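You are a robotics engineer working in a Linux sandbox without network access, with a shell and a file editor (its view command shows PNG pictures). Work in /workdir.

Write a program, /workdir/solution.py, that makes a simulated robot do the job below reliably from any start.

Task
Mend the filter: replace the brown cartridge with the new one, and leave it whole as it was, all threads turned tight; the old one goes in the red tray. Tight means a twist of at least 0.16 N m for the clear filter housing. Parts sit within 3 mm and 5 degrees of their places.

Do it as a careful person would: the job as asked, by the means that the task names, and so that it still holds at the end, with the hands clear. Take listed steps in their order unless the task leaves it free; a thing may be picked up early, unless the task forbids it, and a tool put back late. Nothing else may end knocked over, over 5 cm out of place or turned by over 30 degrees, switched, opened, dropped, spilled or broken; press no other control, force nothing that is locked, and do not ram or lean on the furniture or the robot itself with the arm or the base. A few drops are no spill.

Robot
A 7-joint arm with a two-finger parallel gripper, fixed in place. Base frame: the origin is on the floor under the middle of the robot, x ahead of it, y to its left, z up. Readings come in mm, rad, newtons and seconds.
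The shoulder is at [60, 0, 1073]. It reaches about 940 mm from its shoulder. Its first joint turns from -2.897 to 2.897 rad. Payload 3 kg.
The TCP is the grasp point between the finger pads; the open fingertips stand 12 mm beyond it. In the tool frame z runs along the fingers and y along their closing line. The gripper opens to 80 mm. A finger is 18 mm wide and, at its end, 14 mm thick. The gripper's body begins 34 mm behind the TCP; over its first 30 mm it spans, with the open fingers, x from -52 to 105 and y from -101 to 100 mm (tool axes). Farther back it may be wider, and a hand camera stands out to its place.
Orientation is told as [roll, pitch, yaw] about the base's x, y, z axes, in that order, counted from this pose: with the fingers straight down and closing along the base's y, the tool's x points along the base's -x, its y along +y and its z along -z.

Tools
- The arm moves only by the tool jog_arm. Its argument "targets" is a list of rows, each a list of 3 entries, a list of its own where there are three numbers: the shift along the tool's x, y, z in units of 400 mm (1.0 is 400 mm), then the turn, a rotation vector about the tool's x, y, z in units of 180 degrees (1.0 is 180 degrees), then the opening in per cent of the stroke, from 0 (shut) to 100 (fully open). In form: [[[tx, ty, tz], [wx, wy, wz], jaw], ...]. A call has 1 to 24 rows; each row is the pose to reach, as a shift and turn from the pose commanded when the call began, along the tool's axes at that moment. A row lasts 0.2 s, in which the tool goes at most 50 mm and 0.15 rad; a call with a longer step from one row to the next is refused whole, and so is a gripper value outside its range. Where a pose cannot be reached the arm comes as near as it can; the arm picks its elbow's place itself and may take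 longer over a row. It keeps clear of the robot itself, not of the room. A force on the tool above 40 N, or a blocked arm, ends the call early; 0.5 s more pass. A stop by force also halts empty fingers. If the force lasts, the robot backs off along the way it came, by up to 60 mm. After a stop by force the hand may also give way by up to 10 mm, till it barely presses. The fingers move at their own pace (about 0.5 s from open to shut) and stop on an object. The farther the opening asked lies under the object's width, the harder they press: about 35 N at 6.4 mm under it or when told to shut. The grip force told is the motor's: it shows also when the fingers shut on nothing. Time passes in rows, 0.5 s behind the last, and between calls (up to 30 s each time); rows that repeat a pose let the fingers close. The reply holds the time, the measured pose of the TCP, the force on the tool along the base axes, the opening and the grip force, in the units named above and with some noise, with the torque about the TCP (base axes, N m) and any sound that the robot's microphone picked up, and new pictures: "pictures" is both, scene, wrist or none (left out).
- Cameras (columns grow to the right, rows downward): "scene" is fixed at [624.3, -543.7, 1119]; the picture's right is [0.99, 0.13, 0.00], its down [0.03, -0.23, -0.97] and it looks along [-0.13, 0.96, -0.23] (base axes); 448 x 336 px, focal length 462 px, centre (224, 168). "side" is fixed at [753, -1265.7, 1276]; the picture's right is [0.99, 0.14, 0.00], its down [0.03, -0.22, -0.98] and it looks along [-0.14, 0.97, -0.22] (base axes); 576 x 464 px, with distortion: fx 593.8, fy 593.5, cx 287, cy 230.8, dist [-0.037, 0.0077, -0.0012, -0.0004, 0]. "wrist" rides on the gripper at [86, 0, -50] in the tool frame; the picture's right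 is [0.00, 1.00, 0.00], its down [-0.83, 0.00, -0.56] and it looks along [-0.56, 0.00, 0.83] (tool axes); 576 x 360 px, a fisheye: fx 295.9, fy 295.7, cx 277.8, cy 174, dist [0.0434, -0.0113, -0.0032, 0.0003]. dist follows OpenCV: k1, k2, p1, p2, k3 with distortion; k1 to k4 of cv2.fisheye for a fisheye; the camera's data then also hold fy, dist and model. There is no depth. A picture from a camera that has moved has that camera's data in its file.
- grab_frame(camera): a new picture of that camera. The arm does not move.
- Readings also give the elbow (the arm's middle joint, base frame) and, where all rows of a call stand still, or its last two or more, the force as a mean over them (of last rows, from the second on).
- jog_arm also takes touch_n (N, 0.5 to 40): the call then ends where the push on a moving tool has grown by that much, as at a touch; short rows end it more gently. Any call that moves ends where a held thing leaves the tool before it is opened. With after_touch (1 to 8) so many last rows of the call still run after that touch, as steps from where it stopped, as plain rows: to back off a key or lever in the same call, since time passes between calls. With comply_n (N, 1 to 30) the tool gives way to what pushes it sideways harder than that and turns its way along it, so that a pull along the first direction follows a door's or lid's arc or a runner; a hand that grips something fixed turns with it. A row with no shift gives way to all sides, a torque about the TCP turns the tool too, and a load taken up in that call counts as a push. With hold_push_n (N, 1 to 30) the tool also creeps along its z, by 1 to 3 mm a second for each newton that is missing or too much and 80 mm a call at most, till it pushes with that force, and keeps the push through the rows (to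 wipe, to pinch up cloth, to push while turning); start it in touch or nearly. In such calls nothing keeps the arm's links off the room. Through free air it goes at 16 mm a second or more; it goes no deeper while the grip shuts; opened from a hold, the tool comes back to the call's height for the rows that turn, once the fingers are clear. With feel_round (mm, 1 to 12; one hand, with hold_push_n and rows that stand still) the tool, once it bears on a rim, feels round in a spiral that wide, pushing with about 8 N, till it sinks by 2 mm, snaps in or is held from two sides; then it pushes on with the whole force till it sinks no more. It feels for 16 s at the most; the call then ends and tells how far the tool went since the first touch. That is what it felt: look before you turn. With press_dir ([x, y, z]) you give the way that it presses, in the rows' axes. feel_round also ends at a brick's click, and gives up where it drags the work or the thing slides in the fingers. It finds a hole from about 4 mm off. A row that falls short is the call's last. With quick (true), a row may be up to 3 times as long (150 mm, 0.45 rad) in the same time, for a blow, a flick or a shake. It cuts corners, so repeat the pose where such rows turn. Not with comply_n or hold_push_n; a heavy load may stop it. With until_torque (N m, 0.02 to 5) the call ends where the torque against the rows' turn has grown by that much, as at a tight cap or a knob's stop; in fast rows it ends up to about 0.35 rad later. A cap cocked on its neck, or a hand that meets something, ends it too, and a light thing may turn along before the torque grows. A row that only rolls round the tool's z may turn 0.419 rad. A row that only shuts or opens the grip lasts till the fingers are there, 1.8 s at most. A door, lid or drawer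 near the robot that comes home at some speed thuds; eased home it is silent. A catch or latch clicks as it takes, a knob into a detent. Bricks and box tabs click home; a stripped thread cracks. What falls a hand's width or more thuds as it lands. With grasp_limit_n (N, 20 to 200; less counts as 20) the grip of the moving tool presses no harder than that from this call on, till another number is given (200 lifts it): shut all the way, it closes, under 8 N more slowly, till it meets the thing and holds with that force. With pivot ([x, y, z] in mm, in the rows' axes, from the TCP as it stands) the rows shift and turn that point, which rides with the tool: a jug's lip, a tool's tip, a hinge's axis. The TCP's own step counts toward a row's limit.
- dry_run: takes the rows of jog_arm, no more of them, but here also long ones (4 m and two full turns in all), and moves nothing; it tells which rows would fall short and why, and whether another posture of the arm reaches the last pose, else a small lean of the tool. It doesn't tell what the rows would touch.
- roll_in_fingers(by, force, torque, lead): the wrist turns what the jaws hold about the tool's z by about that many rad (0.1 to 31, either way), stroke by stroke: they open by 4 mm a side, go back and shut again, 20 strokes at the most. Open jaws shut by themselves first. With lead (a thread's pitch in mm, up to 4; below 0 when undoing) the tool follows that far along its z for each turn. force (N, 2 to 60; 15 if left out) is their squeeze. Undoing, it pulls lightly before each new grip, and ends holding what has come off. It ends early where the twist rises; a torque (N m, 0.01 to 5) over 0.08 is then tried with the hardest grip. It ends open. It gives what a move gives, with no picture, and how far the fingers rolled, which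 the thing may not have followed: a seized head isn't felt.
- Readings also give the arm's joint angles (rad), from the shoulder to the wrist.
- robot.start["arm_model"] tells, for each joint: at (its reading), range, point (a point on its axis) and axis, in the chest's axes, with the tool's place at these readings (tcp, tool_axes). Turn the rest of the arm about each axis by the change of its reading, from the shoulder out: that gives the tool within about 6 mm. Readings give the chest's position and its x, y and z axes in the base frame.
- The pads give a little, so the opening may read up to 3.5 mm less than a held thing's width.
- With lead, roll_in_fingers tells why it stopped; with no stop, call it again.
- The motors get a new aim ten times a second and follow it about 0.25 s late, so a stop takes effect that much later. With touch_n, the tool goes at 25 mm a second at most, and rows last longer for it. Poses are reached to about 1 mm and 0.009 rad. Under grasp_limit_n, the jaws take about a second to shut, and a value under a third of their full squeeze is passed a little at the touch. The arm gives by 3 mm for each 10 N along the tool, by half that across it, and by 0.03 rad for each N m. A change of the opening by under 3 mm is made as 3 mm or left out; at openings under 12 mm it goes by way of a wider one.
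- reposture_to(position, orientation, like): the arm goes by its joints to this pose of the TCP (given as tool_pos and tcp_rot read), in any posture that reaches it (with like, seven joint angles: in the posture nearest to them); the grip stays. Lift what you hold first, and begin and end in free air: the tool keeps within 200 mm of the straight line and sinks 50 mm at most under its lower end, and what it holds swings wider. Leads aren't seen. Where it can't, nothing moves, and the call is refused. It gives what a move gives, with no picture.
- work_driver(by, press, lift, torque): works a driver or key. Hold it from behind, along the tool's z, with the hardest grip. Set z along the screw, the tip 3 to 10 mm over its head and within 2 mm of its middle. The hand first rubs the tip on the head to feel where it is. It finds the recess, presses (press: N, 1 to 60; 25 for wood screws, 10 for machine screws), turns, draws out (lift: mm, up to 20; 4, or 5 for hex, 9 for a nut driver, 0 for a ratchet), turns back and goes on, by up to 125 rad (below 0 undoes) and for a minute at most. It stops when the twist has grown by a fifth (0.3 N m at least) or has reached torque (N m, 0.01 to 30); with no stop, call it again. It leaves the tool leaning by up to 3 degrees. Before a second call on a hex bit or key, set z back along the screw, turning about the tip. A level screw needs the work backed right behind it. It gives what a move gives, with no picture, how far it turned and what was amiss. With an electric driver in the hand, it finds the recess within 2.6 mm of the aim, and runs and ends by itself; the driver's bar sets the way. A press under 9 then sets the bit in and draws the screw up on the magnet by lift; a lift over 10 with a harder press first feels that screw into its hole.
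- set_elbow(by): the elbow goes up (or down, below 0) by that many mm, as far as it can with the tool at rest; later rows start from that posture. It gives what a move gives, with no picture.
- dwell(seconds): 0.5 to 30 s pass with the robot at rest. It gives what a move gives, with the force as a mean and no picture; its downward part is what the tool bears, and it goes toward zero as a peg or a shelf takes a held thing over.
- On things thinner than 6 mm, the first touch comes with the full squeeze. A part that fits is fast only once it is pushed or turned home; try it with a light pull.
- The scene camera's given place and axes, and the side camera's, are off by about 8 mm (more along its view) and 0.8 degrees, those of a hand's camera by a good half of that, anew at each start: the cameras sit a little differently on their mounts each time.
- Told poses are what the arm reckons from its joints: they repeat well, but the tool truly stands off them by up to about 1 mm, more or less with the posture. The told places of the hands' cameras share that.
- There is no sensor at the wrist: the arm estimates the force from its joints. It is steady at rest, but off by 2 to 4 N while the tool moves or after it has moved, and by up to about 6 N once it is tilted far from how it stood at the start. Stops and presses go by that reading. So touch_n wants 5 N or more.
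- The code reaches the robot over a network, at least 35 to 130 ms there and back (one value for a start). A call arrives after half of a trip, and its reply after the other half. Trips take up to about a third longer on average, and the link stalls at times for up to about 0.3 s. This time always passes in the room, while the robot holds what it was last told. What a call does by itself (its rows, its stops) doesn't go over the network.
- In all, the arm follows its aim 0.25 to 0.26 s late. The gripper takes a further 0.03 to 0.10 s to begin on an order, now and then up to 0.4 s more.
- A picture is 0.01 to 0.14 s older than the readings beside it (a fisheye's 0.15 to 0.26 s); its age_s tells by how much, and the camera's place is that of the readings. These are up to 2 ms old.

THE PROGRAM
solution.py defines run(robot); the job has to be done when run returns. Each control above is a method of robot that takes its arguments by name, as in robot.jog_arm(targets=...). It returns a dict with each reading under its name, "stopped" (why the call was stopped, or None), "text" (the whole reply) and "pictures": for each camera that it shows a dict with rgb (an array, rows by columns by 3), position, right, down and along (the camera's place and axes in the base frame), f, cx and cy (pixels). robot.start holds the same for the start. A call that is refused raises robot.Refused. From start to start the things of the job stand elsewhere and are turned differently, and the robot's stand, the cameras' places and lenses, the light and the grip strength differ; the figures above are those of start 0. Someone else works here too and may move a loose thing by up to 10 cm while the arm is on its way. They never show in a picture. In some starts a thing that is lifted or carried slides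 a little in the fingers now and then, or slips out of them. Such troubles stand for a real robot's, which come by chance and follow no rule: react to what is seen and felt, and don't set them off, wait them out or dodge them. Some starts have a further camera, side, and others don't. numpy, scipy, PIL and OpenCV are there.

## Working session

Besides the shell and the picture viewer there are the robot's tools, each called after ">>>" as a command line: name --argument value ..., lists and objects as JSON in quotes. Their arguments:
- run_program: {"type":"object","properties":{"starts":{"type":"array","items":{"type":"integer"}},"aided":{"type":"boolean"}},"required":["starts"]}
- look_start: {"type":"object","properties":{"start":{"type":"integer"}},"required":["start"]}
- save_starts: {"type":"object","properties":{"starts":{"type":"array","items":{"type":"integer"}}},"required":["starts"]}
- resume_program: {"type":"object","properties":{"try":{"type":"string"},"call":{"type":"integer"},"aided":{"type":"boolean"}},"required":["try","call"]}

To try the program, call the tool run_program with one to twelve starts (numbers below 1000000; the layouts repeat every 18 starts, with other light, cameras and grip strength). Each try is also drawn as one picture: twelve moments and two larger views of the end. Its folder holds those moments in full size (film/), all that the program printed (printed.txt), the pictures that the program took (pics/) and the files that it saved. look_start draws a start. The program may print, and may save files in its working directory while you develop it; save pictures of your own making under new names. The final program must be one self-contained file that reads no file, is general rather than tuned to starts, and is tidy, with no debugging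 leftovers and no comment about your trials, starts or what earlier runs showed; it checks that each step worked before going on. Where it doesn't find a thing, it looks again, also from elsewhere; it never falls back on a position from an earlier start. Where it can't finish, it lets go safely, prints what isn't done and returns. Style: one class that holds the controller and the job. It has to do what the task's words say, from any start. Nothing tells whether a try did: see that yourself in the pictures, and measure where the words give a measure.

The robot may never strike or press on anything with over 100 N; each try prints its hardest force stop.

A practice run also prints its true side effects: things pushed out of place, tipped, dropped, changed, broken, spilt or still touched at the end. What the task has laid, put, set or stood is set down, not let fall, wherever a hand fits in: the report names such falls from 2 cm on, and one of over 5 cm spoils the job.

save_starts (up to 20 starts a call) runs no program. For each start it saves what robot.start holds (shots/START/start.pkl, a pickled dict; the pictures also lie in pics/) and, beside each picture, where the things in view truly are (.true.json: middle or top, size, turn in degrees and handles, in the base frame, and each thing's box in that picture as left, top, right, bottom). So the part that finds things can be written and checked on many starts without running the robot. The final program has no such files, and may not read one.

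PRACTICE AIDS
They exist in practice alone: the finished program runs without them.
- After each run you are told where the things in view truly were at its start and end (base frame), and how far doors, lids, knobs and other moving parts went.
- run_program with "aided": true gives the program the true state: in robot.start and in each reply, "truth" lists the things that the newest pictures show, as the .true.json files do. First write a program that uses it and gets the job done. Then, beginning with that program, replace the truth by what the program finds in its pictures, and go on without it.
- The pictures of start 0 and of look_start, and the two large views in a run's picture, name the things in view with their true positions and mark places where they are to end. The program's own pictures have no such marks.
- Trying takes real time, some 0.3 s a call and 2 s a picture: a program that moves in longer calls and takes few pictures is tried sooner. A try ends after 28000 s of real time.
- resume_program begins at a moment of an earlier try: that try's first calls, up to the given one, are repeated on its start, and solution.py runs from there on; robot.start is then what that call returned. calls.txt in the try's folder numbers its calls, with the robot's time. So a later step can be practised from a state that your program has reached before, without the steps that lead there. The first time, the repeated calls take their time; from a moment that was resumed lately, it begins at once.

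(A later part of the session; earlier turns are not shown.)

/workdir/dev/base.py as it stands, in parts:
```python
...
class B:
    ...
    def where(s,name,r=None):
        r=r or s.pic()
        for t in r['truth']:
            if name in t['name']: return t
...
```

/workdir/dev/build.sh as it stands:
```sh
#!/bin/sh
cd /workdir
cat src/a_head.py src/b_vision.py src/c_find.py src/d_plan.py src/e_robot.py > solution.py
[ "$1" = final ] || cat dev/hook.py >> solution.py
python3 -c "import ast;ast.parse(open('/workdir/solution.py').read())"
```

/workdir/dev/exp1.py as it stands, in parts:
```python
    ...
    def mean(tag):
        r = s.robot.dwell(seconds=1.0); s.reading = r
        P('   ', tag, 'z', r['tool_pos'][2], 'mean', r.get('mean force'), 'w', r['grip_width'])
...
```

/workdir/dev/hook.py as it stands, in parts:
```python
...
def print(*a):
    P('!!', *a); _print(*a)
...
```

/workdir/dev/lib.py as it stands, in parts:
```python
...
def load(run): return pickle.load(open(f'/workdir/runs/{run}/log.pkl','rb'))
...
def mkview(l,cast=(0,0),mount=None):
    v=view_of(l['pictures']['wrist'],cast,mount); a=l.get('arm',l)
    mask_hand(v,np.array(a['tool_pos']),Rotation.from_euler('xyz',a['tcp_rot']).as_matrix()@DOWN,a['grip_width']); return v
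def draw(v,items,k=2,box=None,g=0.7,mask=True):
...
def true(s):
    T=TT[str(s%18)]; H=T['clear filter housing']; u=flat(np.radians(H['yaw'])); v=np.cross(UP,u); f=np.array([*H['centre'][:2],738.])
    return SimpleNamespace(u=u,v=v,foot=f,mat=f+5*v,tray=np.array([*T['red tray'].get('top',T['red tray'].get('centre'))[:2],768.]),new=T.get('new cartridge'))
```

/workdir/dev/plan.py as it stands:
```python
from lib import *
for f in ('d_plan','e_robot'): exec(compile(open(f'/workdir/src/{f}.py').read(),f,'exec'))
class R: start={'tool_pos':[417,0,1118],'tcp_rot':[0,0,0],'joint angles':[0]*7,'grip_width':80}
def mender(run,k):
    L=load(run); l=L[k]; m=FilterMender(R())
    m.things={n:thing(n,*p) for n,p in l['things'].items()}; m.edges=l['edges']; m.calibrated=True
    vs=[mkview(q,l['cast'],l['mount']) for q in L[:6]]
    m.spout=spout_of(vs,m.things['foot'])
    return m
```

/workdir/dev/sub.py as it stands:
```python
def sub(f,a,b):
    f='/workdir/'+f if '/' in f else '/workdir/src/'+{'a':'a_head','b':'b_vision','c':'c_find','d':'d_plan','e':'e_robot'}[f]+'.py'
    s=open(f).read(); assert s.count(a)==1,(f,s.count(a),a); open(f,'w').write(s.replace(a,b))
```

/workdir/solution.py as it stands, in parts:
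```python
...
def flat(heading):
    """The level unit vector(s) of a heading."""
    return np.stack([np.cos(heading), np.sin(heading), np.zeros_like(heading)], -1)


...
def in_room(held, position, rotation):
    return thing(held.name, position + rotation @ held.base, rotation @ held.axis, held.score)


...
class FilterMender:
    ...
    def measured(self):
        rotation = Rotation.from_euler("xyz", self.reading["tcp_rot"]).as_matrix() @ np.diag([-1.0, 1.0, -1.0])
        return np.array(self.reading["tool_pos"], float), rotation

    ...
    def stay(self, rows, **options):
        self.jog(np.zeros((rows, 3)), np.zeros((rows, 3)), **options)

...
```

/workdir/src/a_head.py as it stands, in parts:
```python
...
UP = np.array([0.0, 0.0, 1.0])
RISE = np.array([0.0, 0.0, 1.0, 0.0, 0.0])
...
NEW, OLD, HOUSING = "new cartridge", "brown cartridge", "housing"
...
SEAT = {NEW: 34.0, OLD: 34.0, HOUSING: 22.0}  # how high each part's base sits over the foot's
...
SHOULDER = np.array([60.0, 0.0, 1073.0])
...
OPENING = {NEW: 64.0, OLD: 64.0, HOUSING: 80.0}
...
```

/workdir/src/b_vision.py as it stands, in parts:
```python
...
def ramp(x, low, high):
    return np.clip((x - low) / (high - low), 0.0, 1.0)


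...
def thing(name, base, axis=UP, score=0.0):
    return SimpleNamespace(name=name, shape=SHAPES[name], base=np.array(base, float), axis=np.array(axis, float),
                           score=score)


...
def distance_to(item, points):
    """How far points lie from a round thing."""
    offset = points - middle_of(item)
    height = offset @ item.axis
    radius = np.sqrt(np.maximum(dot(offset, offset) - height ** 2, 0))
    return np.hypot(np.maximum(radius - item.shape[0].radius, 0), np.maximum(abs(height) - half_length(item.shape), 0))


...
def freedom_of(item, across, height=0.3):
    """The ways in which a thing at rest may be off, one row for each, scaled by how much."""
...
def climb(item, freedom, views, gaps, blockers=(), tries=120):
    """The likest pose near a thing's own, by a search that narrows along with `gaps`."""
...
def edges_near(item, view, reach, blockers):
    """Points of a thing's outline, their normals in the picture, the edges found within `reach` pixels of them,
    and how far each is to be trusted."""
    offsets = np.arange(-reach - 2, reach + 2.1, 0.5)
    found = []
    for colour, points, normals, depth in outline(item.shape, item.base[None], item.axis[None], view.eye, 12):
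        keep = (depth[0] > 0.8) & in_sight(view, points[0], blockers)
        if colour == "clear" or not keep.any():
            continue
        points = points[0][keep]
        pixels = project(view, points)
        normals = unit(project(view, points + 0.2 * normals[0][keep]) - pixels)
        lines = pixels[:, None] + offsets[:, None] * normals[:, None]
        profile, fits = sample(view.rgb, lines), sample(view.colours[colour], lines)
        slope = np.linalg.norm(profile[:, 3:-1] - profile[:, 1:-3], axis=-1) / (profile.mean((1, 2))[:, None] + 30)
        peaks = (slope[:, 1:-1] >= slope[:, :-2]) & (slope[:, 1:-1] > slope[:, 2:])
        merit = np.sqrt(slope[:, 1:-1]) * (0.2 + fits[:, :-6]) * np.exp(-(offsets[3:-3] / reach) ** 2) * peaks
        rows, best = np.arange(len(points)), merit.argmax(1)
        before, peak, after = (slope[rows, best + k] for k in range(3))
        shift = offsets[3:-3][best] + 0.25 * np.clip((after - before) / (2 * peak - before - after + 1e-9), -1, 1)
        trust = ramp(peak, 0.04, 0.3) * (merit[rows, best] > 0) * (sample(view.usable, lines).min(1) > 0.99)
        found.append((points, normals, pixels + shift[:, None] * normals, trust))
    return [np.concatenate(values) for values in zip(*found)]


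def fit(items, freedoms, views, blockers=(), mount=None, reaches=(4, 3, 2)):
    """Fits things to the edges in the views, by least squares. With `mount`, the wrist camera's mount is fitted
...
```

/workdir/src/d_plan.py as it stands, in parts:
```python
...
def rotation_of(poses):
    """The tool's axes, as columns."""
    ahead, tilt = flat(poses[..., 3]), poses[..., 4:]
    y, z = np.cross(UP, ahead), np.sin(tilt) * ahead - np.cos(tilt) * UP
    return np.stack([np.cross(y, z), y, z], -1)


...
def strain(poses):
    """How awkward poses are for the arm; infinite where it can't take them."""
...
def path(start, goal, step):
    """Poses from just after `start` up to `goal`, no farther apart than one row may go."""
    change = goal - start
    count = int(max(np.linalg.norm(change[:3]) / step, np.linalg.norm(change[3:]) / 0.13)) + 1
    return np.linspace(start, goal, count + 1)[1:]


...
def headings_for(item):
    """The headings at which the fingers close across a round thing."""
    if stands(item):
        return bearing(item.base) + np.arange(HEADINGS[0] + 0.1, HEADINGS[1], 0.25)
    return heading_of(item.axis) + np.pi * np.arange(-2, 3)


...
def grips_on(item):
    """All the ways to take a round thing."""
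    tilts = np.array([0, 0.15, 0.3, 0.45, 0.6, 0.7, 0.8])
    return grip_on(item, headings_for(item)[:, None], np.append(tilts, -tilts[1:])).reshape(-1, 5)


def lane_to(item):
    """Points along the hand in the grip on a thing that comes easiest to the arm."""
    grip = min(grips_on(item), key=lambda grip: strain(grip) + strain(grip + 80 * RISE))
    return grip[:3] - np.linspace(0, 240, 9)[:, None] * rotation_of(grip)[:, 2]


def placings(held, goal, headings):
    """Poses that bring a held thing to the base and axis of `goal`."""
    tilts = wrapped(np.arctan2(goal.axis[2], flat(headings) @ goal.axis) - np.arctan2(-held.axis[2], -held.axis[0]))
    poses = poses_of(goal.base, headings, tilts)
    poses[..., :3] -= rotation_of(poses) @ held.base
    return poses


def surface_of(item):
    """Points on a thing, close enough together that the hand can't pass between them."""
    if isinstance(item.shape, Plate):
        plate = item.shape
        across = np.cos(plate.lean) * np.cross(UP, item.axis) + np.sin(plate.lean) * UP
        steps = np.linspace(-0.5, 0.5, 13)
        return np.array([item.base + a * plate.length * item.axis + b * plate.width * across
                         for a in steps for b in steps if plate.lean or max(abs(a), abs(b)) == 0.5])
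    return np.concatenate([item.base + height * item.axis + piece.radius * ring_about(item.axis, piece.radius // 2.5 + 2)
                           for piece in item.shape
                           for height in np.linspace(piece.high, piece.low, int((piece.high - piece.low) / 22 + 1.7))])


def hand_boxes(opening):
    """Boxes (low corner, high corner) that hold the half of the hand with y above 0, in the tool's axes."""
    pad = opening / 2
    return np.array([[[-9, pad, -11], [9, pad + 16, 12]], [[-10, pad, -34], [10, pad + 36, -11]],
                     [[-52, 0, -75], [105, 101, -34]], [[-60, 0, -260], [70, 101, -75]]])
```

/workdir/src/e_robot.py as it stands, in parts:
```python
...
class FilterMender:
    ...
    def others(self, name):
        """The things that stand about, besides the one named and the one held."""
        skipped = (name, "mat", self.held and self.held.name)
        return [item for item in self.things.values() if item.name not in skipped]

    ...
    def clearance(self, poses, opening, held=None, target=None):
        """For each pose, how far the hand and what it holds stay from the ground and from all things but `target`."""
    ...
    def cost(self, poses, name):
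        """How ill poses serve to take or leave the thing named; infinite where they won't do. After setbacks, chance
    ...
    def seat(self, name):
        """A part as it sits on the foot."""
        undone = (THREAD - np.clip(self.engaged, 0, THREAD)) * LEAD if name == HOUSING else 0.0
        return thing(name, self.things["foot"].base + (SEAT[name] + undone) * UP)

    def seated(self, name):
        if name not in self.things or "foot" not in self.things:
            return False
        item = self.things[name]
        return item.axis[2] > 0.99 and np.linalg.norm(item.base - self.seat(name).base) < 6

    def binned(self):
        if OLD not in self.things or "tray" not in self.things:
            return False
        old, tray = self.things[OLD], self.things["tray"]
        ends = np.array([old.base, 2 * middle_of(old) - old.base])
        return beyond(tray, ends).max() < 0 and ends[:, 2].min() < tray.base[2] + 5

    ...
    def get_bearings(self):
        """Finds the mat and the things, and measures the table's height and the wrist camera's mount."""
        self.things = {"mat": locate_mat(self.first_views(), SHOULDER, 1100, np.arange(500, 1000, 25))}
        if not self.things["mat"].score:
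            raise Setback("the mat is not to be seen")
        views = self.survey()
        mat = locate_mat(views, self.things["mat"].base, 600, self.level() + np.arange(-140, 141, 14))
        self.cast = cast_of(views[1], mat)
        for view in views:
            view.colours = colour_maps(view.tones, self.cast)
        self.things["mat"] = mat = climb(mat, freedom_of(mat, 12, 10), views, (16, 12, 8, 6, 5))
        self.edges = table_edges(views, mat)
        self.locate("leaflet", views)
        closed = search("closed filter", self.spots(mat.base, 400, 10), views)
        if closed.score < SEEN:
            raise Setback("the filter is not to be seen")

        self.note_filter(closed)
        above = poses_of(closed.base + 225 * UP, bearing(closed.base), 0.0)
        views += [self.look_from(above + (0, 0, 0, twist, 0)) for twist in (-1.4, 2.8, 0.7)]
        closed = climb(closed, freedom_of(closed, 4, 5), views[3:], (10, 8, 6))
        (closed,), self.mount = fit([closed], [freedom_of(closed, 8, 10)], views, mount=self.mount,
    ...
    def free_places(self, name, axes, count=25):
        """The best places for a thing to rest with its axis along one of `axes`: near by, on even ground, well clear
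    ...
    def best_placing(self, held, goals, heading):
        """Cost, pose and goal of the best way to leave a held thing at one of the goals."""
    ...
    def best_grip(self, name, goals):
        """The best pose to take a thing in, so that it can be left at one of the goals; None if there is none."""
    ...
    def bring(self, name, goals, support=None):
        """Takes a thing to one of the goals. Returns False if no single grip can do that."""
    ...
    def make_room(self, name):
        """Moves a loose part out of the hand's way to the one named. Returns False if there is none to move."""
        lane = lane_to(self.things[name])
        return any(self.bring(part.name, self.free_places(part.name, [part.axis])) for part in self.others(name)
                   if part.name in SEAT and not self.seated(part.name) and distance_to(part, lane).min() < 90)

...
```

```bash
cd /workdir/dev && python3 - <<'E'
from sub import sub
sub('d','''def lane_to(item):
    """Points along the hand in the grip on a thing that comes easiest to the arm."""
    grip = min(grips_on(item), key=lambda grip: strain(grip) + strain(grip + 80 * RISE))
    return grip[:3] - np.linspace(0, 240, 9)[:, None] * rotation_of(grip)[:, 2]


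''','')
sub('d','''                     [[-52, 0, -75], [105, 101, -34]], [[-60, 0, -260], [70, 101, -75]]])''','''                     [[-52, 0, -75], [105, 101, -34]], [[-60, 0, -260], [70, 101, -75]]])


def hand_gaps(poses, opening, points):
    """For each pose, how far the hand stays from the points."""
    local = (points - poses[:, None, :3]) @ rotation_of(poses)
    local[..., 1] = abs(local[..., 1])
    return np.min([np.linalg.norm(local - np.clip(local, *box), axis=-1).min(1) for box in hand_boxes(opening)], 0)


def crowding(gaps):
    """The cost of coming that near to something."""
    return np.where(gaps > 3, 2 * ramp(gaps, 28, 3), np.inf)''')
sub('e','''    def others(self, name):
        """The things that stand about, besides the one named and the one held."""
        skipped = (name, "mat", self.held and self.held.name)
''','''    def others(self, *names):
        """The things that stand about, besides those named and the one held."""
        skipped = (*names, "mat", self.held and self.held.name)
''')
sub('e','''    def obstacles(self, name=None):
        points = [surface_of(item) for item in self.others(name)]''','''    def obstacles(self, *names):
        points = [surface_of(item) for item in self.others(*names)]''')
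sub('e','''    def clearance(self, poses, opening, held=None, target=None):
        """For each pose, how far the hand and what it holds stay from the ground and from all things but `target`."""
        rotations = rotation_of(poses)
        local = (self.obstacles(target) - poses[:, None, :3]) @ rotations
        gaps = []
        if held:
''','''    def clearance(self, poses, opening, held=None, but=()):
        """For each pose, how far the hand and what it holds stay from the ground and from all things `but` those."""
        rotations, obstacles = rotation_of(poses), self.obstacles(*but)
        gaps = [hand_gaps(poses, opening, obstacles)]
        if held:
            local = (obstacles - poses[:, None, :3]) @ rotations
''')
sub('e','''        local[..., 1] = abs(local[..., 1])
        for low, high in hand_boxes(opening):
            gaps.append(np.linalg.norm(np.maximum(np.maximum(low - local, local - high), 0), axis=-1).min(1))
''','''        for low, high in hand_boxes(opening):
''')
sub('e','''    def cost(self, poses, name):
        """How ill poses serve to take or leave the thing named; infinite where they won't do. After setbacks, chance
        has a say, so that the same try isn't made over and over."""''','''    def cost(self, poses, name, absent=None):
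        """How ill poses serve to take or leave the thing named, were `absent` not there; infinite where they won't do.
        After setbacks, chance has a say, so that the same try isn't made over and over."""''')
sub('e','''            gaps = self.clearance(poses[possible], OPENING[name], target=name)
            costs[possible] += np.where(gaps > 3, 2 * ramp(gaps, 28, 3), np.inf)
''','''            costs[possible] += crowding(self.clearance(poses[possible], OPENING[name], but=(name, absent)))
''')
sub('e','''        item, places = self.things[name], []
        obstacles = np.vstack([self.obstacles(name), *(lane_to(part) for part in self.others(name) if part.name in SEAT)])
''','''        item, obstacles, places = self.things[name], self.obstacles(name), []
''')
sub('e','''                    places.append(place)
        return sorted(places, key=lambda place: place.score)[:count]
''','''                    places.append(place)
        places = best_of(places, count + 80)
        for part in self.loose_parts(name):
            grips = grips_on(part)
            costs = self.cost(grips, part.name, name)
            grips, costs = grips[np.isfinite(costs)], costs[np.isfinite(costs)]
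            for place in places if len(grips) else ():
                place.score += 1.5 * min(costs + crowding(hand_gaps(grips, OPENING[part.name], surface_of(place))))
        return best_of(places, count)
''')
sub('e','''        if not (self.bring(name, sorted(places, key=lambda place: place.score)[:25]) or self.make_room(name)):''','''        if not (self.bring(name, best_of(places, 25)) or self.make_room(name)):''')
sub('e','''        lane = lane_to(self.things[name])
        return any(self.bring(part.name, self.free_places(part.name, [part.axis])) for part in self.others(name)
                   if part.name in SEAT and not self.seated(part.name) and distance_to(part, lane).min() < 90)
''','''        grips = grips_on(self.things[name])
        return any(self.bring(part.name, self.free_places(part.name, [part.axis])) for part in self.loose_parts(name)
                   if self.cost(grips, name, part.name).min() < np.inf == self.cost(grips, name).min())
''')
sub('e','''    # ------------------------------------------------------------ looking
''','''    def loose_parts(self, name):
        """The parts, besides the one named, that stand about and have yet to be taken."""
        return [part for part in self.others(name)
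                if part.name in SEAT and not (self.seated(part.name) or part.name == OLD and self.binned())]

    # ------------------------------------------------------------ looking
''')
sub('d','''def surface_of(item):''','''def best_of(places, count):
    return sorted(places, key=lambda place: place.score)[:count]


def surface_of(item):''')
E
cat > park.py <<'E'
from plan import *
for s in range(18):
    c=[d.split('/')[-1] for d in sorted(glob.glob('/workdir/runs/0[12]*_start*')) if int(d.split('start')[1])%18==s and os.path.exists(d+'/log.pkl')]
    run=c[-1]
    L=load(run)
    ks=[k for k,l in enumerate(L) if NEW in l['things'] and 'tray' in l['things'] and abs(l['things'][NEW][1][2])>0.97 and k>6 and HOUSING in l['things'] and l['things'][HOUSING][0][2]>755 and not l['held']]
    if not ks: print(run,'none'); continue
    m=mender(run,ks[0]); t=time.time()
    P=m.free_places(HOUSING,[UP]); dt=time.time()-t
    m.held=thing(HOUSING,[0,0,126],-UP)
    c,pose,goal=m.best_placing(m.held,P,1.0); m.held=None
    m.things[HOUSING]=goal; T=true(s)
    m.things[OLD]=thing(OLD,m.things['tray'].base-26*UP)
    g=m.best_grip(NEW,[m.seat(NEW)])
    print(run,'park',np.round([(goal.base-T.foot)@T.u,(goal.base-T.foot)@T.v]),'score %.2f cost %.2f'%(goal.score,c),'tilt',pose[4].round(2),'grip',g, g is not None and m.clearance(g[None],64,but=[NEW]), '%.2fs'%dt)
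E
python3 park.py
```

```text
Traceback (most recent call last):
  File "/workdir/dev/park.py", line 14, in <module>
    g=m.best_grip(NEW,[m.seat(NEW)])
  File "e_robot", line 453, in best_grip
  File "e_robot", line 185, in cost
  File "e_robot", line 166, in clearance
  File "e_robot", line 159, in obstacles
  File "e_robot", line 156, in others
AttributeError: 'NoneType' object has no attribute 'name'
```

```bash
cd /workdir/dev && python3 - <<'E'
from plan import *
m=mender('024_start108',7)
P=m.free_places(HOUSING,[UP]); print([(p.base,p.score) for p in P[:3]])
m.held=thing(HOUSING,[0,0,126],-UP)
po=placings(m.held,P[0],headings_for(P[0])); print(m.cost(po,HOUSING), m.clearance(po,80,but=[HOUSING]))
E
grep -n "def clearance" -A16 ../src/e_robot.py
```

```text
[(array([855.65, 337.49, 729.69]), np.float64(2.220286809551996)), (array([829.65, 337.49, 729.69]), np.float64(2.2569718630126867)), (array([855.65, 363.49, 729.69]), np.float64(2.3627135899764076))]
[inf inf inf inf inf inf inf inf inf inf inf inf inf inf inf inf inf inf inf inf] [ 63.22  41.8   38.4   55.95  70.39  75.72  71.16  64.18  73.97  91.15 109.2  117.43 113.07 105.44  84.46  68.68  64.97  73.9   74.95  64.54]
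164:    def clearance(self, poses, opening, held=None, but=()):
165-        """For each pose, how far the hand and what it holds stay from the ground and from all things `but` those."""
166-        rotations, obstacles = rotation_of(poses), self.obstacles(*but)
167-        gaps = [hand_gaps(poses, opening, obstacles)]
168-        if held:
169-            local = (obstacles - poses[:, None, :3]) @ rotations
170-            middles, slants = poses[:, 2] + rotations[:, 2] @ middle_of(held), abs(rotations[:, 2] @ held.axis)
171-            sag = half_length(held.shape) * slants + held.shape[0].radius * np.sqrt(np.maximum(1 - slants ** 2, 0))
172-            gaps += [distance_to(held, local).min(1), middles - sag - self.level()]
173-        for low, high in hand_boxes(opening):
174-            corners = np.array([[x, y, high[2]] for x in (low[0], high[0]) for y in (-high[1], high[1])])
175-            corners = poses[:, None, :3] + corners @ rotations.transpose(0, 2, 1)
176-            gaps.append(2 * (corners[..., 2] - self.ground(corners)).min(1))
177-        return np.min(gaps, 0)
178-
179-    def cost(self, poses, name, absent=None):
180-        """How ill poses serve to take or leave the thing named, were `absent` not there; infinite where they won't do.
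```

```bash
cd /workdir/dev && python3 - <<'E'
from sub import sub
sub('e','''                                   + 2 * ramp(margin, 200, 70))''','''                                   + 2 * ramp(margin, 200, 70) + 3 * ramp(np.linalg.norm(spot - SHOULDER), 800, 900))''')
sub('e','def free_places(self, name, axes, count=25):','def free_places(self, name, axes, count=40):')
E
python3 park.py
```

```text
024_start108 park [-329.    2.] score 3.38 cost 3.40 tilt 0.0 grip [468.71 446.09 820.73   0.83   0.  ] [50.04] 0.30s
024_start109 park [-331.  -67.] score 3.49 cost 3.49 tilt 0.0 grip [587.23 578.8  821.28   0.83   0.15] [36.61] 0.42s
023_start2 park [-146.  -30.] score 3.36 cost 3.37 tilt 0.0 grip [471.16 681.24 820.88   4.28  -0.15] [27.16] 0.37s
023_start3 park [-330.  -33.] score 3.43 cost 3.44 tilt 0.0 grip [503.47 513.64 821.6    0.86   0.  ] [55.01] 0.43s
021_start4 park [-91. 133.] score 2.50 cost 2.54 tilt 0.0 grip [381.48 598.21 821.88   0.33   0.  ] [29.68] 0.61s
023_start5 park [-128. -124.] score 3.50 cost 3.50 tilt 0.0 grip [380.34 586.25 820.06   4.07   0.  ] [49.23] 0.64s
019_start6 park [-128. -125.] score 3.55 cost 3.57 tilt 0.0 grip [317.56 638.26 821.3    3.94   0.  ] [30.19] 0.62s
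023_start7 park [-158.   44.] score 2.96 cost 2.97 tilt 0.0 grip [285.21 557.65 821.11   0.19   0.  ] [25.36] 0.68s
024_start8 park [-129. -125.] score 3.81 cost 3.81 tilt 0.0 grip [514.81 674.81 821.15   0.98   0.3 ] [33.64] 0.32s
023_start9 park [-167. -124.] score 3.00 cost 3.01 tilt 0.0 grip [403.81 630.22 821.2    1.07   0.  ] [30.38] 0.58s
024_start100 park [-147.   42.] score 2.28 cost 2.31 tilt 0.0 grip [287.72 578.96 821.76   0.95   0.  ] [30.42] 0.66s
024_start101 park [-237. -122.] score 3.86 cost 3.88 tilt 0.0 grip [423.33 614.14 820.39   1.29   0.  ] [36.84] 0.26s
024_start102 park [ -91. -124.] score 4.18 cost 4.18 tilt 0.0 grip [384.42 652.86 821.72   4.36   0.  ] [32.27] 0.53s
024_start103 park [-140. -122.] score 3.26 cost 3.28 tilt 0.0 grip [461.68 638.3  821.6    4.01   0.  ] [38.46] 0.49s
024_start104 park [-130. -127.] score 3.35 cost 3.40 tilt 0.0 grip [666.97 158.8  821.6    3.26   0.  ] [34.59] 0.67s
024_start105 park [-140. -123.] score 3.47 cost 3.48 tilt 0.0 grip [502.51 474.48 821.22   0.82   0.  ] [38.95] 0.26s
024_start106 park [-251.   23.] score 1.78 cost 1.80 tilt 0.0 grip [363.98 437.35 821.28   0.96   0.  ] [34.35] 0.55s
024_start17 park [-139. -124.] score 4.01 cost 4.02 tilt 0.0 grip [547.05 690.22 821.2    0.96   0.45] [46.95] 0.23s
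```

```bash
cd /workdir/dev && python3 - <<'E'
from lib import *
L=load('024_start105'); l=L[7]; ims=[]
for k in range(6):
    v=mkview(L[k],l['cast'],l['mount'])
    ims.append(draw(v,[thing('mat',*l['things']['mat'])],1.2,mask=False))
cv2.imwrite('m.png',np.vstack([np.hstack(ims[i:i+2]) for i in range(0,6,2)]))
E
```

```text
(no output)
```

View /workdir/dev/m.png

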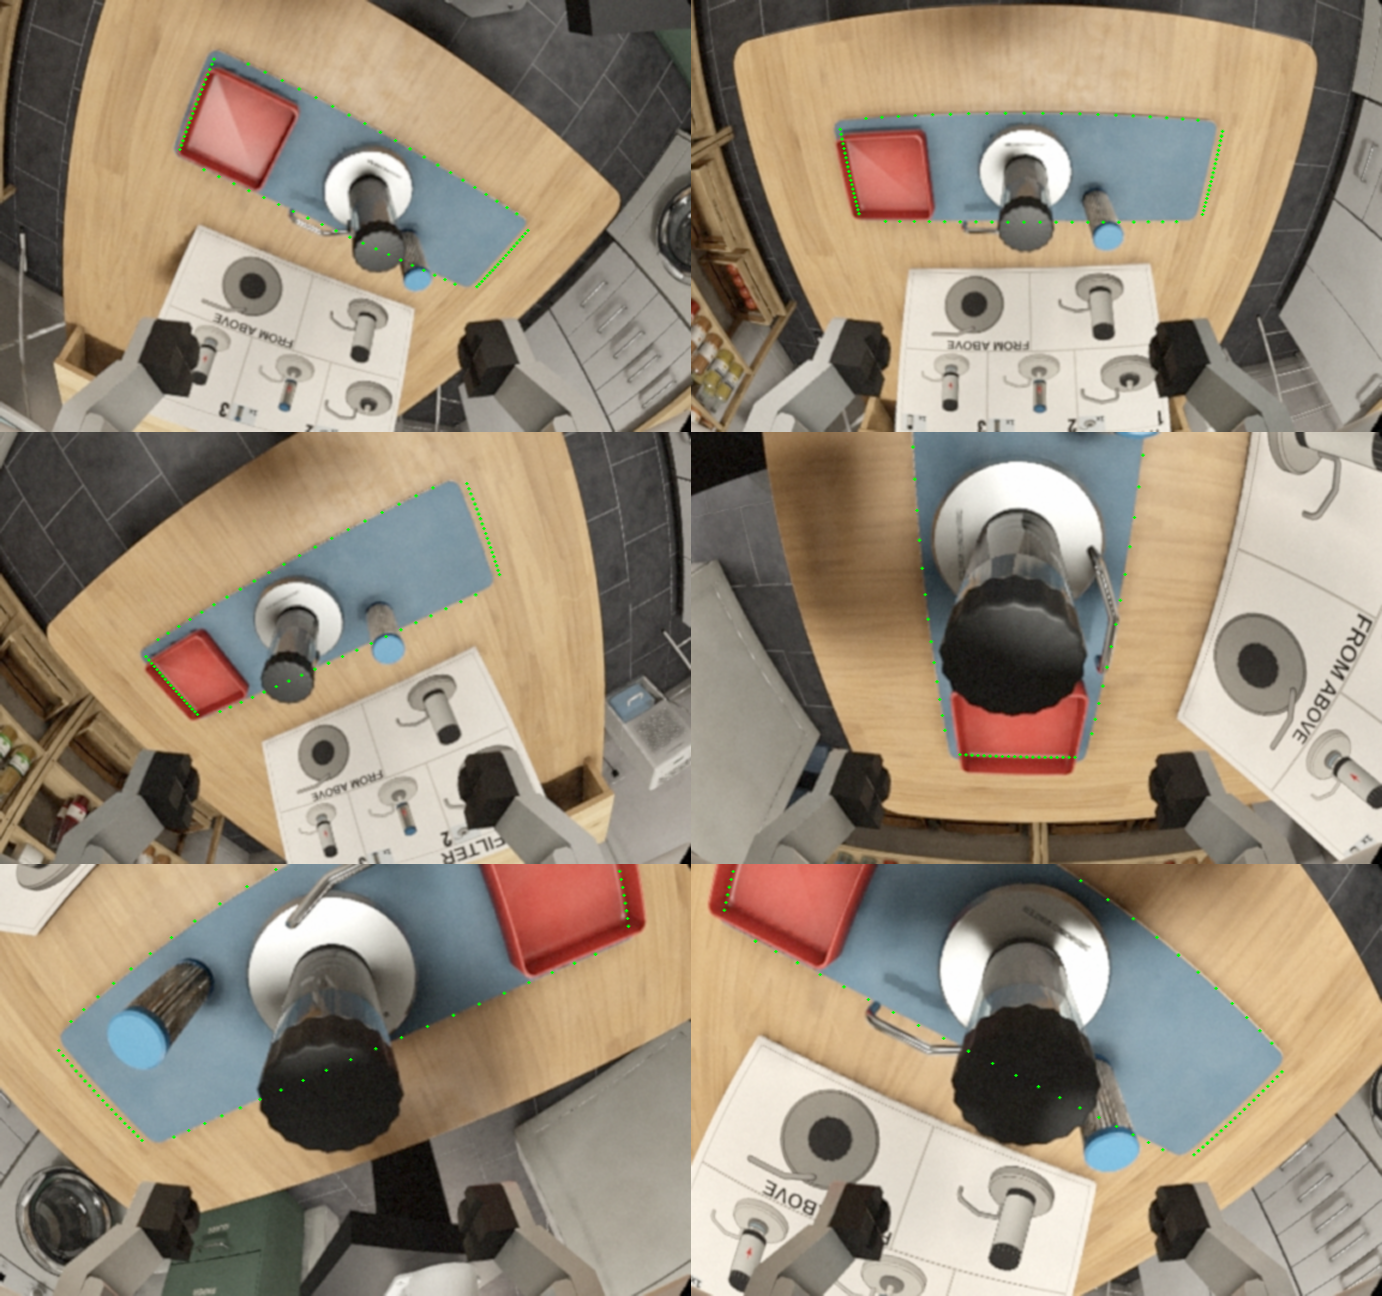

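```bash
cd /workdir/dev && cat > gb.py <<'E'
"""replay get_bearings on logged pictures"""
from plan import *
import multiprocessing as mp
class Rep(FilterMender):
    def __init__(s,L,start):
        super().__init__(R()); s.L=L; s.k=0
    def nxt(s):
        l=s.L[s.k]; s.k+=1; return mkview(l,s.cast,s.mount)
    def look_from(s,pose): return s.nxt()
    def first_views(s): return None
    def feel_top(s,item): s.seen_top=item.base[2]+161; return 899.3
    def find_missing(s): pass
def one(run):
    L=load(run); s=int(run.split('start')[1]); T=true(s); m=Rep(L,s)
    global locate_mat
    def lm(views,*a):
        return thing('mat',*L[0]['things']['mat'],1.0) if views is None else LM(views,*a)
    locate_mat=lm
    t=time.process_time()
    try: m.get_bearings()
    except Exception as e: return run,'FAIL %r'%e,None
    e=m.things['mat'].base-T.mat; f=m.things['foot'].base-T.foot
    return run,'mat along %.1f across %.1f ang %.2f | foot %s seen top %.0f | mount %s %s | %s cpu %.1f'%(e@T.u,e@T.v,np.degrees(m.things['mat'].axis@T.v),f[:2],m.seen_top,m.mount[:3],np.degrees(m.mount[3:]),' '.join('%s %.2f'%(n[:3],m.things[n].score) if n in m.things else 'NO '+n for n in('tray','leaflet',NEW)),time.process_time()-t),(e@T.u,e@T.v,*f[:2])
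LM=locate_mat
if __name__=='__main__':
    runs=[d.split('/')[-1] for p in sys.argv[1:] for d in sorted(glob.glob('/workdir/runs/'+p+'*')) if os.path.exists(d+'/log.pkl')]
    cv2.setNumThreads(1)
    with mp.Pool(os.cpu_count()) as p: out=p.map(one,runs)
    for r,t,_ in out: print(r,t)
    E=np.array([e for *_,e in out if e]); print('rms',np.sqrt((E**2).mean(0)),'max',abs(E).max(0))
E
nproc; OMP_NUM_THREADS=1 python3 gb.py 023 024
```

```text
2
023_start10 FAIL TypeError("'NoneType' object is not iterable")
023_start11 FAIL TypeError("'NoneType' object is not iterable")
023_start12 FAIL TypeError("'NoneType' object is not iterable")
023_start14 FAIL TypeError("'NoneType' object is not iterable")
023_start15 FAIL TypeError("'NoneType' object is not iterable")
023_start16 FAIL TypeError("'NoneType' object is not iterable")
023_start2 FAIL TypeError("'NoneType' object is not iterable")
023_start3 FAIL TypeError("'NoneType' object is not iterable")
023_start5 FAIL TypeError("'NoneType' object is not iterable")
023_start7 FAIL TypeError("'NoneType' object is not iterable")
023_start8 FAIL TypeError("'NoneType' object is not iterable")
023_start9 FAIL TypeError("'NoneType' object is not iterable")
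024_start100 FAIL TypeError("'NoneType' object is not iterable")
024_start101 FAIL TypeError("'NoneType' object is not iterable")
024_start102 FAIL TypeError("'NoneType' object is not iterable")
024_start103 FAIL TypeError("'NoneType' object is not iterable")
024_start104 FAIL TypeError("'NoneType' object is not iterable")
024_start105 FAIL TypeError("'NoneType' object is not iterable")
024_start106 FAIL TypeError("'NoneType' object is not iterable")
024_start107 FAIL TypeError("'NoneType' object is not iterable")
024_start108 FAIL TypeError("'NoneType' object is not iterable")
024_start109 FAIL TypeError("'NoneType' object is not iterable")
024_start17 FAIL TypeError("'NoneType' object is not iterable")
024_start8 FAIL TypeError("'NoneType' object is not iterable")/workdir/dev/gb.py:30: RuntimeWarning: Mean of empty slice.
  E=np.array([e for *_,e in out if e]); print('rms',np.sqrt((E**2).mean(0)),'max',abs(E).max(0))
numpy/_core/_methods.py:144: RuntimeWarning: invalid value encountered in scalar divide
  ret = ret.dtype.type(ret / rcount)
Traceback (most recent call last):
  File "/workdir/dev/gb.py", line 30, in <module>
    E=np.array([e for *_,e in out if e]); print('rms',np.sqrt((E**2).mean(0)),'max',abs(E).max(0))
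                                                                                    ~~~~~~~~~~^^^
ValueError: zero-size array to reduction operation maximum which has no identity
```

```bash
cd /workdir/dev && sed -i 's/^    global locate_mat/    import plan/; s/^    locate_mat=lm/    plan.locate_mat=lm/' gb.py && OMP_NUM_THREADS=1 python3 gb.py 023 024
```

```text
023_start10 mat along -10.7 across -0.5 ang -0.21 | foot [ 0.09 -1.58] seen top 909 | mount [-0.06 -1.56 -7.84] [-0.28 -0.02  0.55] | tra 1.00 lea 0.97 new 0.64 cpu 8.4
023_start11 mat along -0.8 across -0.7 ang 0.75 | foot [-0.38  1.29] seen top 903 | mount [-0.55 -4.1  -7.2 ] [0.26 0.15 0.11] | tra 0.99 lea 1.00 new 0.80 cpu 9.3
023_start12 mat along 1.2 across 0.3 ang 0.11 | foot [ 1.29 -0.2 ] seen top 905 | mount [ 0.02  4.71 -7.7 ] [-0.26  0.66 -0.38] | tra 1.00 lea 0.94 new 0.89 cpu 8.9
023_start14 mat along -0.3 across 0.9 ang 0.17 | foot [1.17 0.75] seen top 901 | mount [ 3.32  1.5  -2.17] [-0.14  0.17  0.59] | tra 1.00 lea 0.97 new 0.86 cpu 9.2
023_start15 mat along 0.6 across 1.3 ang 0.20 | foot [0.95 0.62] seen top 900 | mount [ 0.79  4.68 -1.62] [ 0.35 -0.22 -0.49] | tra 1.00 lea 0.98 new 0.90 cpu 8.0
023_start16 mat along -9.0 across -0.8 ang -0.05 | foot [ 1.01 -1.38] seen top 907 | mount [-3.86 -3.35 -8.89] [ 0.17 -0.28  0.34] | tra 0.99 lea 0.99 new 0.59 cpu 9.0
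023_start2 mat along 0.7 across 2.2 ang 0.04 | foot [1.27 0.69] seen top 904 | mount [ 0.56  2.83 -1.64] [ 0.1  -0.14  0.1 ] | tra 1.00 lea 0.99 new 0.86 cpu 7.4
023_start3 mat along 0.7 across -0.8 ang -0.07 | foot [-0.9  -0.64] seen top 906 | mount [ -3.18   0.08 -15.25] [ 0.42  0.43 -0.15] | tra 1.00 lea 0.99 new 0.85 cpu 7.4
023_start5 mat along 0.6 across -0.6 ang 0.27 | foot [-0.84 -0.63] seen top 905 | mount [ 1.31  1.88 -3.1 ] [0.03 0.05 0.06] | tra 1.00 lea 0.95 new 0.88 cpu 9.3
023_start7 mat along 14.5 across 2.6 ang -0.16 | foot [1.6  0.44] seen top 897 | mount [-5.56  2.47  5.57] [ 0.16 -0.22 -0.09] | tra 0.99 lea 0.98 new 0.87 cpu 8.3
023_start8 mat along -0.2 across -1.2 ang 0.89 | foot [0.09 0.44] seen top 908 | mount [ 0.57 -2.32 -9.22] [ 0.14 -0.08  0.05] | tra 1.00 lea 0.62 new 0.80 cpu 9.9
023_start9 mat along -1.7 across -0.7 ang 0.26 | foot [-1.77  0.9 ] seen top 905 | mount [-0.99  5.39 -2.71] [-0.42 -0.07  0.1 ] | tra 1.00 lea 0.94 new 0.79 cpu 9.2
024_start100 mat along -0.0 across 0.2 ang 0.09 | foot [-0.45  0.19] seen top 904 | mount [ 1.81  2.84 -4.98] [ 0.04 -0.28  0.13] | tra 1.00 lea 0.99 new 0.72 cpu 7.7
024_start101 mat along 2.1 across 1.2 ang 0.44 | foot [ 1.75 -0.79] seen top 904 | mount [-3.82 -1.83  0.1 ] [ 0.68 -0.19 -0.05] | tra 0.99 lea 0.99 new 0.82 cpu 7.8
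024_start102 FAIL Setback('the filter is not to be seen')
024_start103 mat along -11.0 across 1.4 ang 0.04 | foot [-0.45  1.51] seen top 909 | mount [-1.23 -2.62  7.43] [-0.23 -0.22 -0.35] | tra 1.00 lea 0.99 new 0.83 cpu 8.6
024_start104 mat along 0.2 across -2.0 ang 0.35 | foot [-1.28  0.33] seen top 906 | mount [-1.85  0.97  6.16] [-0.11 -0.28 -0.1 ] | tra 1.00 lea 0.99 new 0.86 cpu 8.4
024_start105 mat along -11.6 across 0.5 ang 0.00 | foot [-1.01  0.91] seen top 908 | mount [ 1.56  0.09 -0.23] [0.12 0.1  0.07] | tra 1.00 lea 0.98 new 0.87 cpu 7.9
024_start106 mat along -12.2 across -0.4 ang -0.04 | foot [-2.    0.76] seen top 910 | mount [-3.63  0.58 -5.14] [ 0.52 -0.28 -0.11] | tra 1.00 lea 0.99 new 0.65 cpu 8.6
024_start107 mat along 2.6 across 0.1 ang 0.20 | foot [ 0.7  -1.37] seen top 906 | mount [-0.17 -0.91  6.19] [ 0.4  -0.07  0.17] | tra 1.00 lea 0.98 new 0.86 cpu 8.1
024_start108 mat along 2.3 across -3.5 ang 1.05 | foot [-0.4  -1.51] seen top 903 | mount [ -0.04  -3.78 -10.22] [0.18 0.29 0.44] | tra 1.00 lea 0.99 new 0.84 cpu 8.1
024_start109 mat along 0.3 across 1.8 ang 0.17 | foot [1.07 0.89] seen top 906 | mount [ 2.77  0.67 -8.01] [ 0.2  -0.4   0.05] | tra 1.00 lea 0.98 new 0.88 cpu 8.1
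024_start17 mat along -10.3 across -0.5 ang 0.16 | foot [-1.07 -0.43] seen top 910 | mount [-5.45  4.52 -5.06] [ 0.19  0.3  -0.02] | tra 1.00 lea 1.00 new 0.84 cpu 8.5
024_start8 mat along -0.1 across -1.0 ang 0.95 | foot [0.06 0.32] seen top 906 | mount [ 0.66 -2.31 -9.13] [ 0.14 -0.09  0.05] | tra 1.00 lea 0.63 new 0.80 cpu 10.3
rms [6.39 1.37 1.08 0.91] max [14.46  3.47  2.    1.58]
```

```bash
cd /workdir/dev && python3 - <<'E'
from sub import sub
sub('b','''        found.append((points, normals, pixels + shift[:, None] * normals, trust))''','''        if isinstance(item.shape, Plate):
            trust *= fits[rows, best]
        found.append((points, normals, pixels + shift[:, None] * normals, trust))''')
sub('e','''        self.things["mat"] = mat = climb(mat, freedom_of(mat, 12, 10), views, (16, 12, 8, 6, 5))
''','''        mat = climb(mat, freedom_of(mat, 12, 10), views, (16, 12, 8, 6, 5))
        (mat,), _ = fit([mat], [freedom_of(mat, 12, 20)], views, reaches=(14, 10, 7, 5))
        self.things["mat"] = mat
''')
E
OMP_NUM_THREADS=1 python3 gb.py 023 024
```

```text
023_start10 mat along 1.4 across -0.3 ang -0.08 | foot [ 0.08 -1.59] seen top 909 | mount [-0.08 -1.55 -7.79] [-0.28 -0.01  0.52] | tra 1.00 lea 0.98 new 0.65 cpu 8.5
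023_start11 mat along -1.1 across 1.8 ang 0.02 | foot [-0.38  1.29] seen top 902 | mount [-0.53 -4.1  -7.25] [0.26 0.14 0.1 ] | tra 0.99 lea 0.99 new 0.81 cpu 9.2
023_start12 mat along 1.0 across 1.3 ang -0.18 | foot [ 1.3  -0.21] seen top 905 | mount [ 0.07  4.73 -7.72] [-0.25  0.64 -0.39] | tra 1.00 lea 0.96 new 0.89 cpu 8.8
023_start14 mat along -0.4 across 2.1 ang -0.09 | foot [1.16 0.75] seen top 901 | mount [ 3.34  1.52 -2.16] [-0.13  0.16  0.59] | tra 1.00 lea 0.98 new 0.86 cpu 9.1
023_start15 mat along 0.4 across 1.8 ang 0.06 | foot [0.95 0.61] seen top 900 | mount [ 0.8   4.71 -1.63] [ 0.36 -0.22 -0.49] | tra 1.00 lea 0.97 new 0.90 cpu 8.0
023_start16 mat along 2.5 across 0.6 ang 0.24 | foot [ 1.01 -1.38] seen top 906 | mount [-3.86 -3.38 -8.86] [ 0.17 -0.28  0.31] | tra 0.99 lea 1.00 new 0.60 cpu 8.6
023_start2 mat along 0.4 across 2.5 ang -0.07 | foot [1.27 0.69] seen top 904 | mount [ 0.6   2.8  -1.67] [ 0.1  -0.15  0.1 ] | tra 1.00 lea 1.00 new 0.86 cpu 7.1
023_start3 mat along 0.3 across -0.5 ang -0.15 | foot [-0.91 -0.65] seen top 905 | mount [ -3.19   0.08 -15.26] [ 0.42  0.43 -0.13] | tra 1.00 lea 1.00 new 0.84 cpu 7.3
023_start5 mat along 0.1 across -0.3 ang 0.11 | foot [-0.83 -0.63] seen top 904 | mount [ 1.36  1.9  -3.12] [0.03 0.04 0.05] | tra 1.00 lea 0.95 new 0.88 cpu 8.7
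023_start7 mat along 1.1 across 2.6 ang -0.00 | foot [1.58 0.43] seen top 897 | mount [-5.7   2.57  5.6 ] [ 0.19 -0.2  -0.03] | tra 0.99 lea 0.98 new 0.87 cpu 7.7
023_start8 mat along 1.0 across 1.7 ang 0.07 | foot [0.09 0.45] seen top 907 | mount [ 0.51 -2.32 -9.18] [ 0.14 -0.07  0.08] | tra 1.00 lea 0.62 new 0.80 cpu 10.0
023_start9 mat along -1.8 across 0.1 ang 0.01 | foot [-1.77  0.89] seen top 905 | mount [-0.99  5.39 -2.7 ] [-0.42 -0.07  0.09] | tra 1.00 lea 0.94 new 0.79 cpu 8.6
024_start100 mat along -0.2 across 0.7 ang -0.01 | foot [-0.45  0.19] seen top 904 | mount [ 1.82  2.83 -4.96] [ 0.04 -0.28  0.12] | tra 1.00 lea 0.99 new 0.72 cpu 7.2
024_start101 mat along 2.6 across 1.9 ang 0.17 | foot [ 1.74 -0.81] seen top 904 | mount [-3.82 -1.8   0.23] [ 0.69 -0.19 -0.04] | tra 0.99 lea 0.99 new 0.83 cpu 7.6
024_start102 mat along 0.5 across -0.3 ang 0.05 | foot [-0.41 -1.32] seen top 892 | mount [-1.06  6.24 -2.92] [ 0.21 -0.33 -0.4 ] | tra 1.00 lea 0.98 new 0.88 cpu 7.8
024_start103 mat along -1.1 across 1.7 ang -0.04 | foot [-0.47  1.49] seen top 909 | mount [-1.24 -2.53  7.55] [-0.2  -0.22 -0.36] | tra 1.00 lea 0.92 new 0.84 cpu 8.0
024_start104 mat along 0.3 across -0.4 ang -0.03 | foot [-1.28  0.32] seen top 906 | mount [-1.83  0.96  6.2 ] [-0.11 -0.28 -0.12] | tra 1.00 lea 0.98 new 0.86 cpu 8.4
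024_start105 mat along -0.9 across 0.6 ang 0.03 | foot [-1.02  0.92] seen top 908 | mount [ 1.51  0.08 -0.19] [0.12 0.11 0.09] | tra 1.00 lea 0.95 new 0.88 cpu 7.5
024_start106 mat along -1.7 across 0.1 ang -0.06 | foot [-2.01  0.74] seen top 909 | mount [-3.63  0.62 -4.99] [ 0.53 -0.28 -0.11] | tra 1.00 lea 0.99 new 0.65 cpu 7.9
024_start107 mat along 2.2 across 0.6 ang -0.00 | foot [ 0.72 -1.37] seen top 906 | mount [-0.13 -0.9   6.15] [ 0.41 -0.08  0.17] | tra 0.99 lea 0.99 new 0.86 cpu 7.2
024_start108 mat along 1.7 across -0.5 ang -0.00 | foot [-0.39 -1.51] seen top 903 | mount [  0.01  -3.77 -10.28] [0.18 0.28 0.43] | tra 0.99 lea 0.99 new 0.83 cpu 7.7
024_start109 mat along 0.3 across 2.4 ang -0.02 | foot [1.07 0.89] seen top 905 | mount [ 2.78  0.68 -7.9 ] [ 0.21 -0.4   0.04] | tra 1.00 lea 0.98 new 0.89 cpu 7.4
024_start17 mat along 0.1 across -0.0 ang 0.04 | foot [-1.07 -0.43] seen top 910 | mount [-5.47  4.53 -4.98] [ 0.19  0.31 -0.02] | tra 1.00 lea 0.98 new 0.83 cpu 8.0
024_start8 mat along 1.2 across 1.5 ang 0.11 | foot [0.05 0.33] seen top 905 | mount [ 0.63 -2.29 -9.04] [ 0.15 -0.08  0.06] | tra 1.00 lea 0.62 new 0.80 cpu 10.0
rms [1.25 1.38 1.06 0.93] max [2.56 2.58 2.01 1.59]
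```

```bash
cd /workdir/dev && cat > fault.py <<'E'


# ======== dev fault injection
class Faulty(Dev):
    def __init__(s, robot):
        super().__init__(robot)
        rng = np.random.default_rng(int(np.asarray(robot.start['pictures']['wrist']['rgb']).sum()))
        s.rng = rng
        kind = KINDS[rng.integers(len(KINDS))]
        s.fault = (kind, int(rng.integers(5, 34 if 'housing' in kind else 22))); s.rows = 0; s.phase = None
        print('FAULT', s.fault)
    def take_housing_off(s):
        s.phase = 'housing off'; s.shift(HOUSING, 'filter'); return super().take_housing_off()
    def bin_old(s):
        s.phase = 'old'; s.shift('tray', 'tray'); return super().bin_old()
    def fit_part(s, name):
        s.phase = 'new' if name == NEW else 'housing on'
        s.shift(name, name); s.shift('foot', 'foot ' + name); return super().fit_part(name)
    def shift(s, name, key):
        if s.fault and s.fault[0] == 'move ' + key:
            s.fault = None; d = s.rng.uniform(40, 100) * flat(s.rng.uniform(0, 6.28))
            names = [name] if 'f' not in key[0] else ['foot'] + [n for n in SEAT if s.seated(n)]
            for n in names: s.things[n].base = s.things[n].base + d
            print('SHIFTED', names, d)
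    def jog(s, shifts, turns, **o):
        if s.fault and s.fault[0] == s.phase and s.held and not o and np.abs(shifts[-1]).max() > 8:
            s.rows += len(shifts)
            if s.rows > s.fault[1]:
                k = max(1, len(shifts) - (s.rows - s.fault[1])); s.fault = None
                super().jog(shifts[:k], turns[:k])
                print('DROP', s.held.name, in_room(s.held, *s.measured()).base - s.things['foot'].base)
                s.robot.jog_arm(targets=[[[0, 0, 0], [0, 0, 0], 100]] * 3)
                s.stay(4)
        return super().jog(shifts, turns, **o)
Dev = Faulty
E
cd /workdir && dev/build.sh && cat dev/fault.py >> solution.py && echo "KINDS=['housing off','old','new','housing on']" >> solution.py
```

```text
(no output)
```

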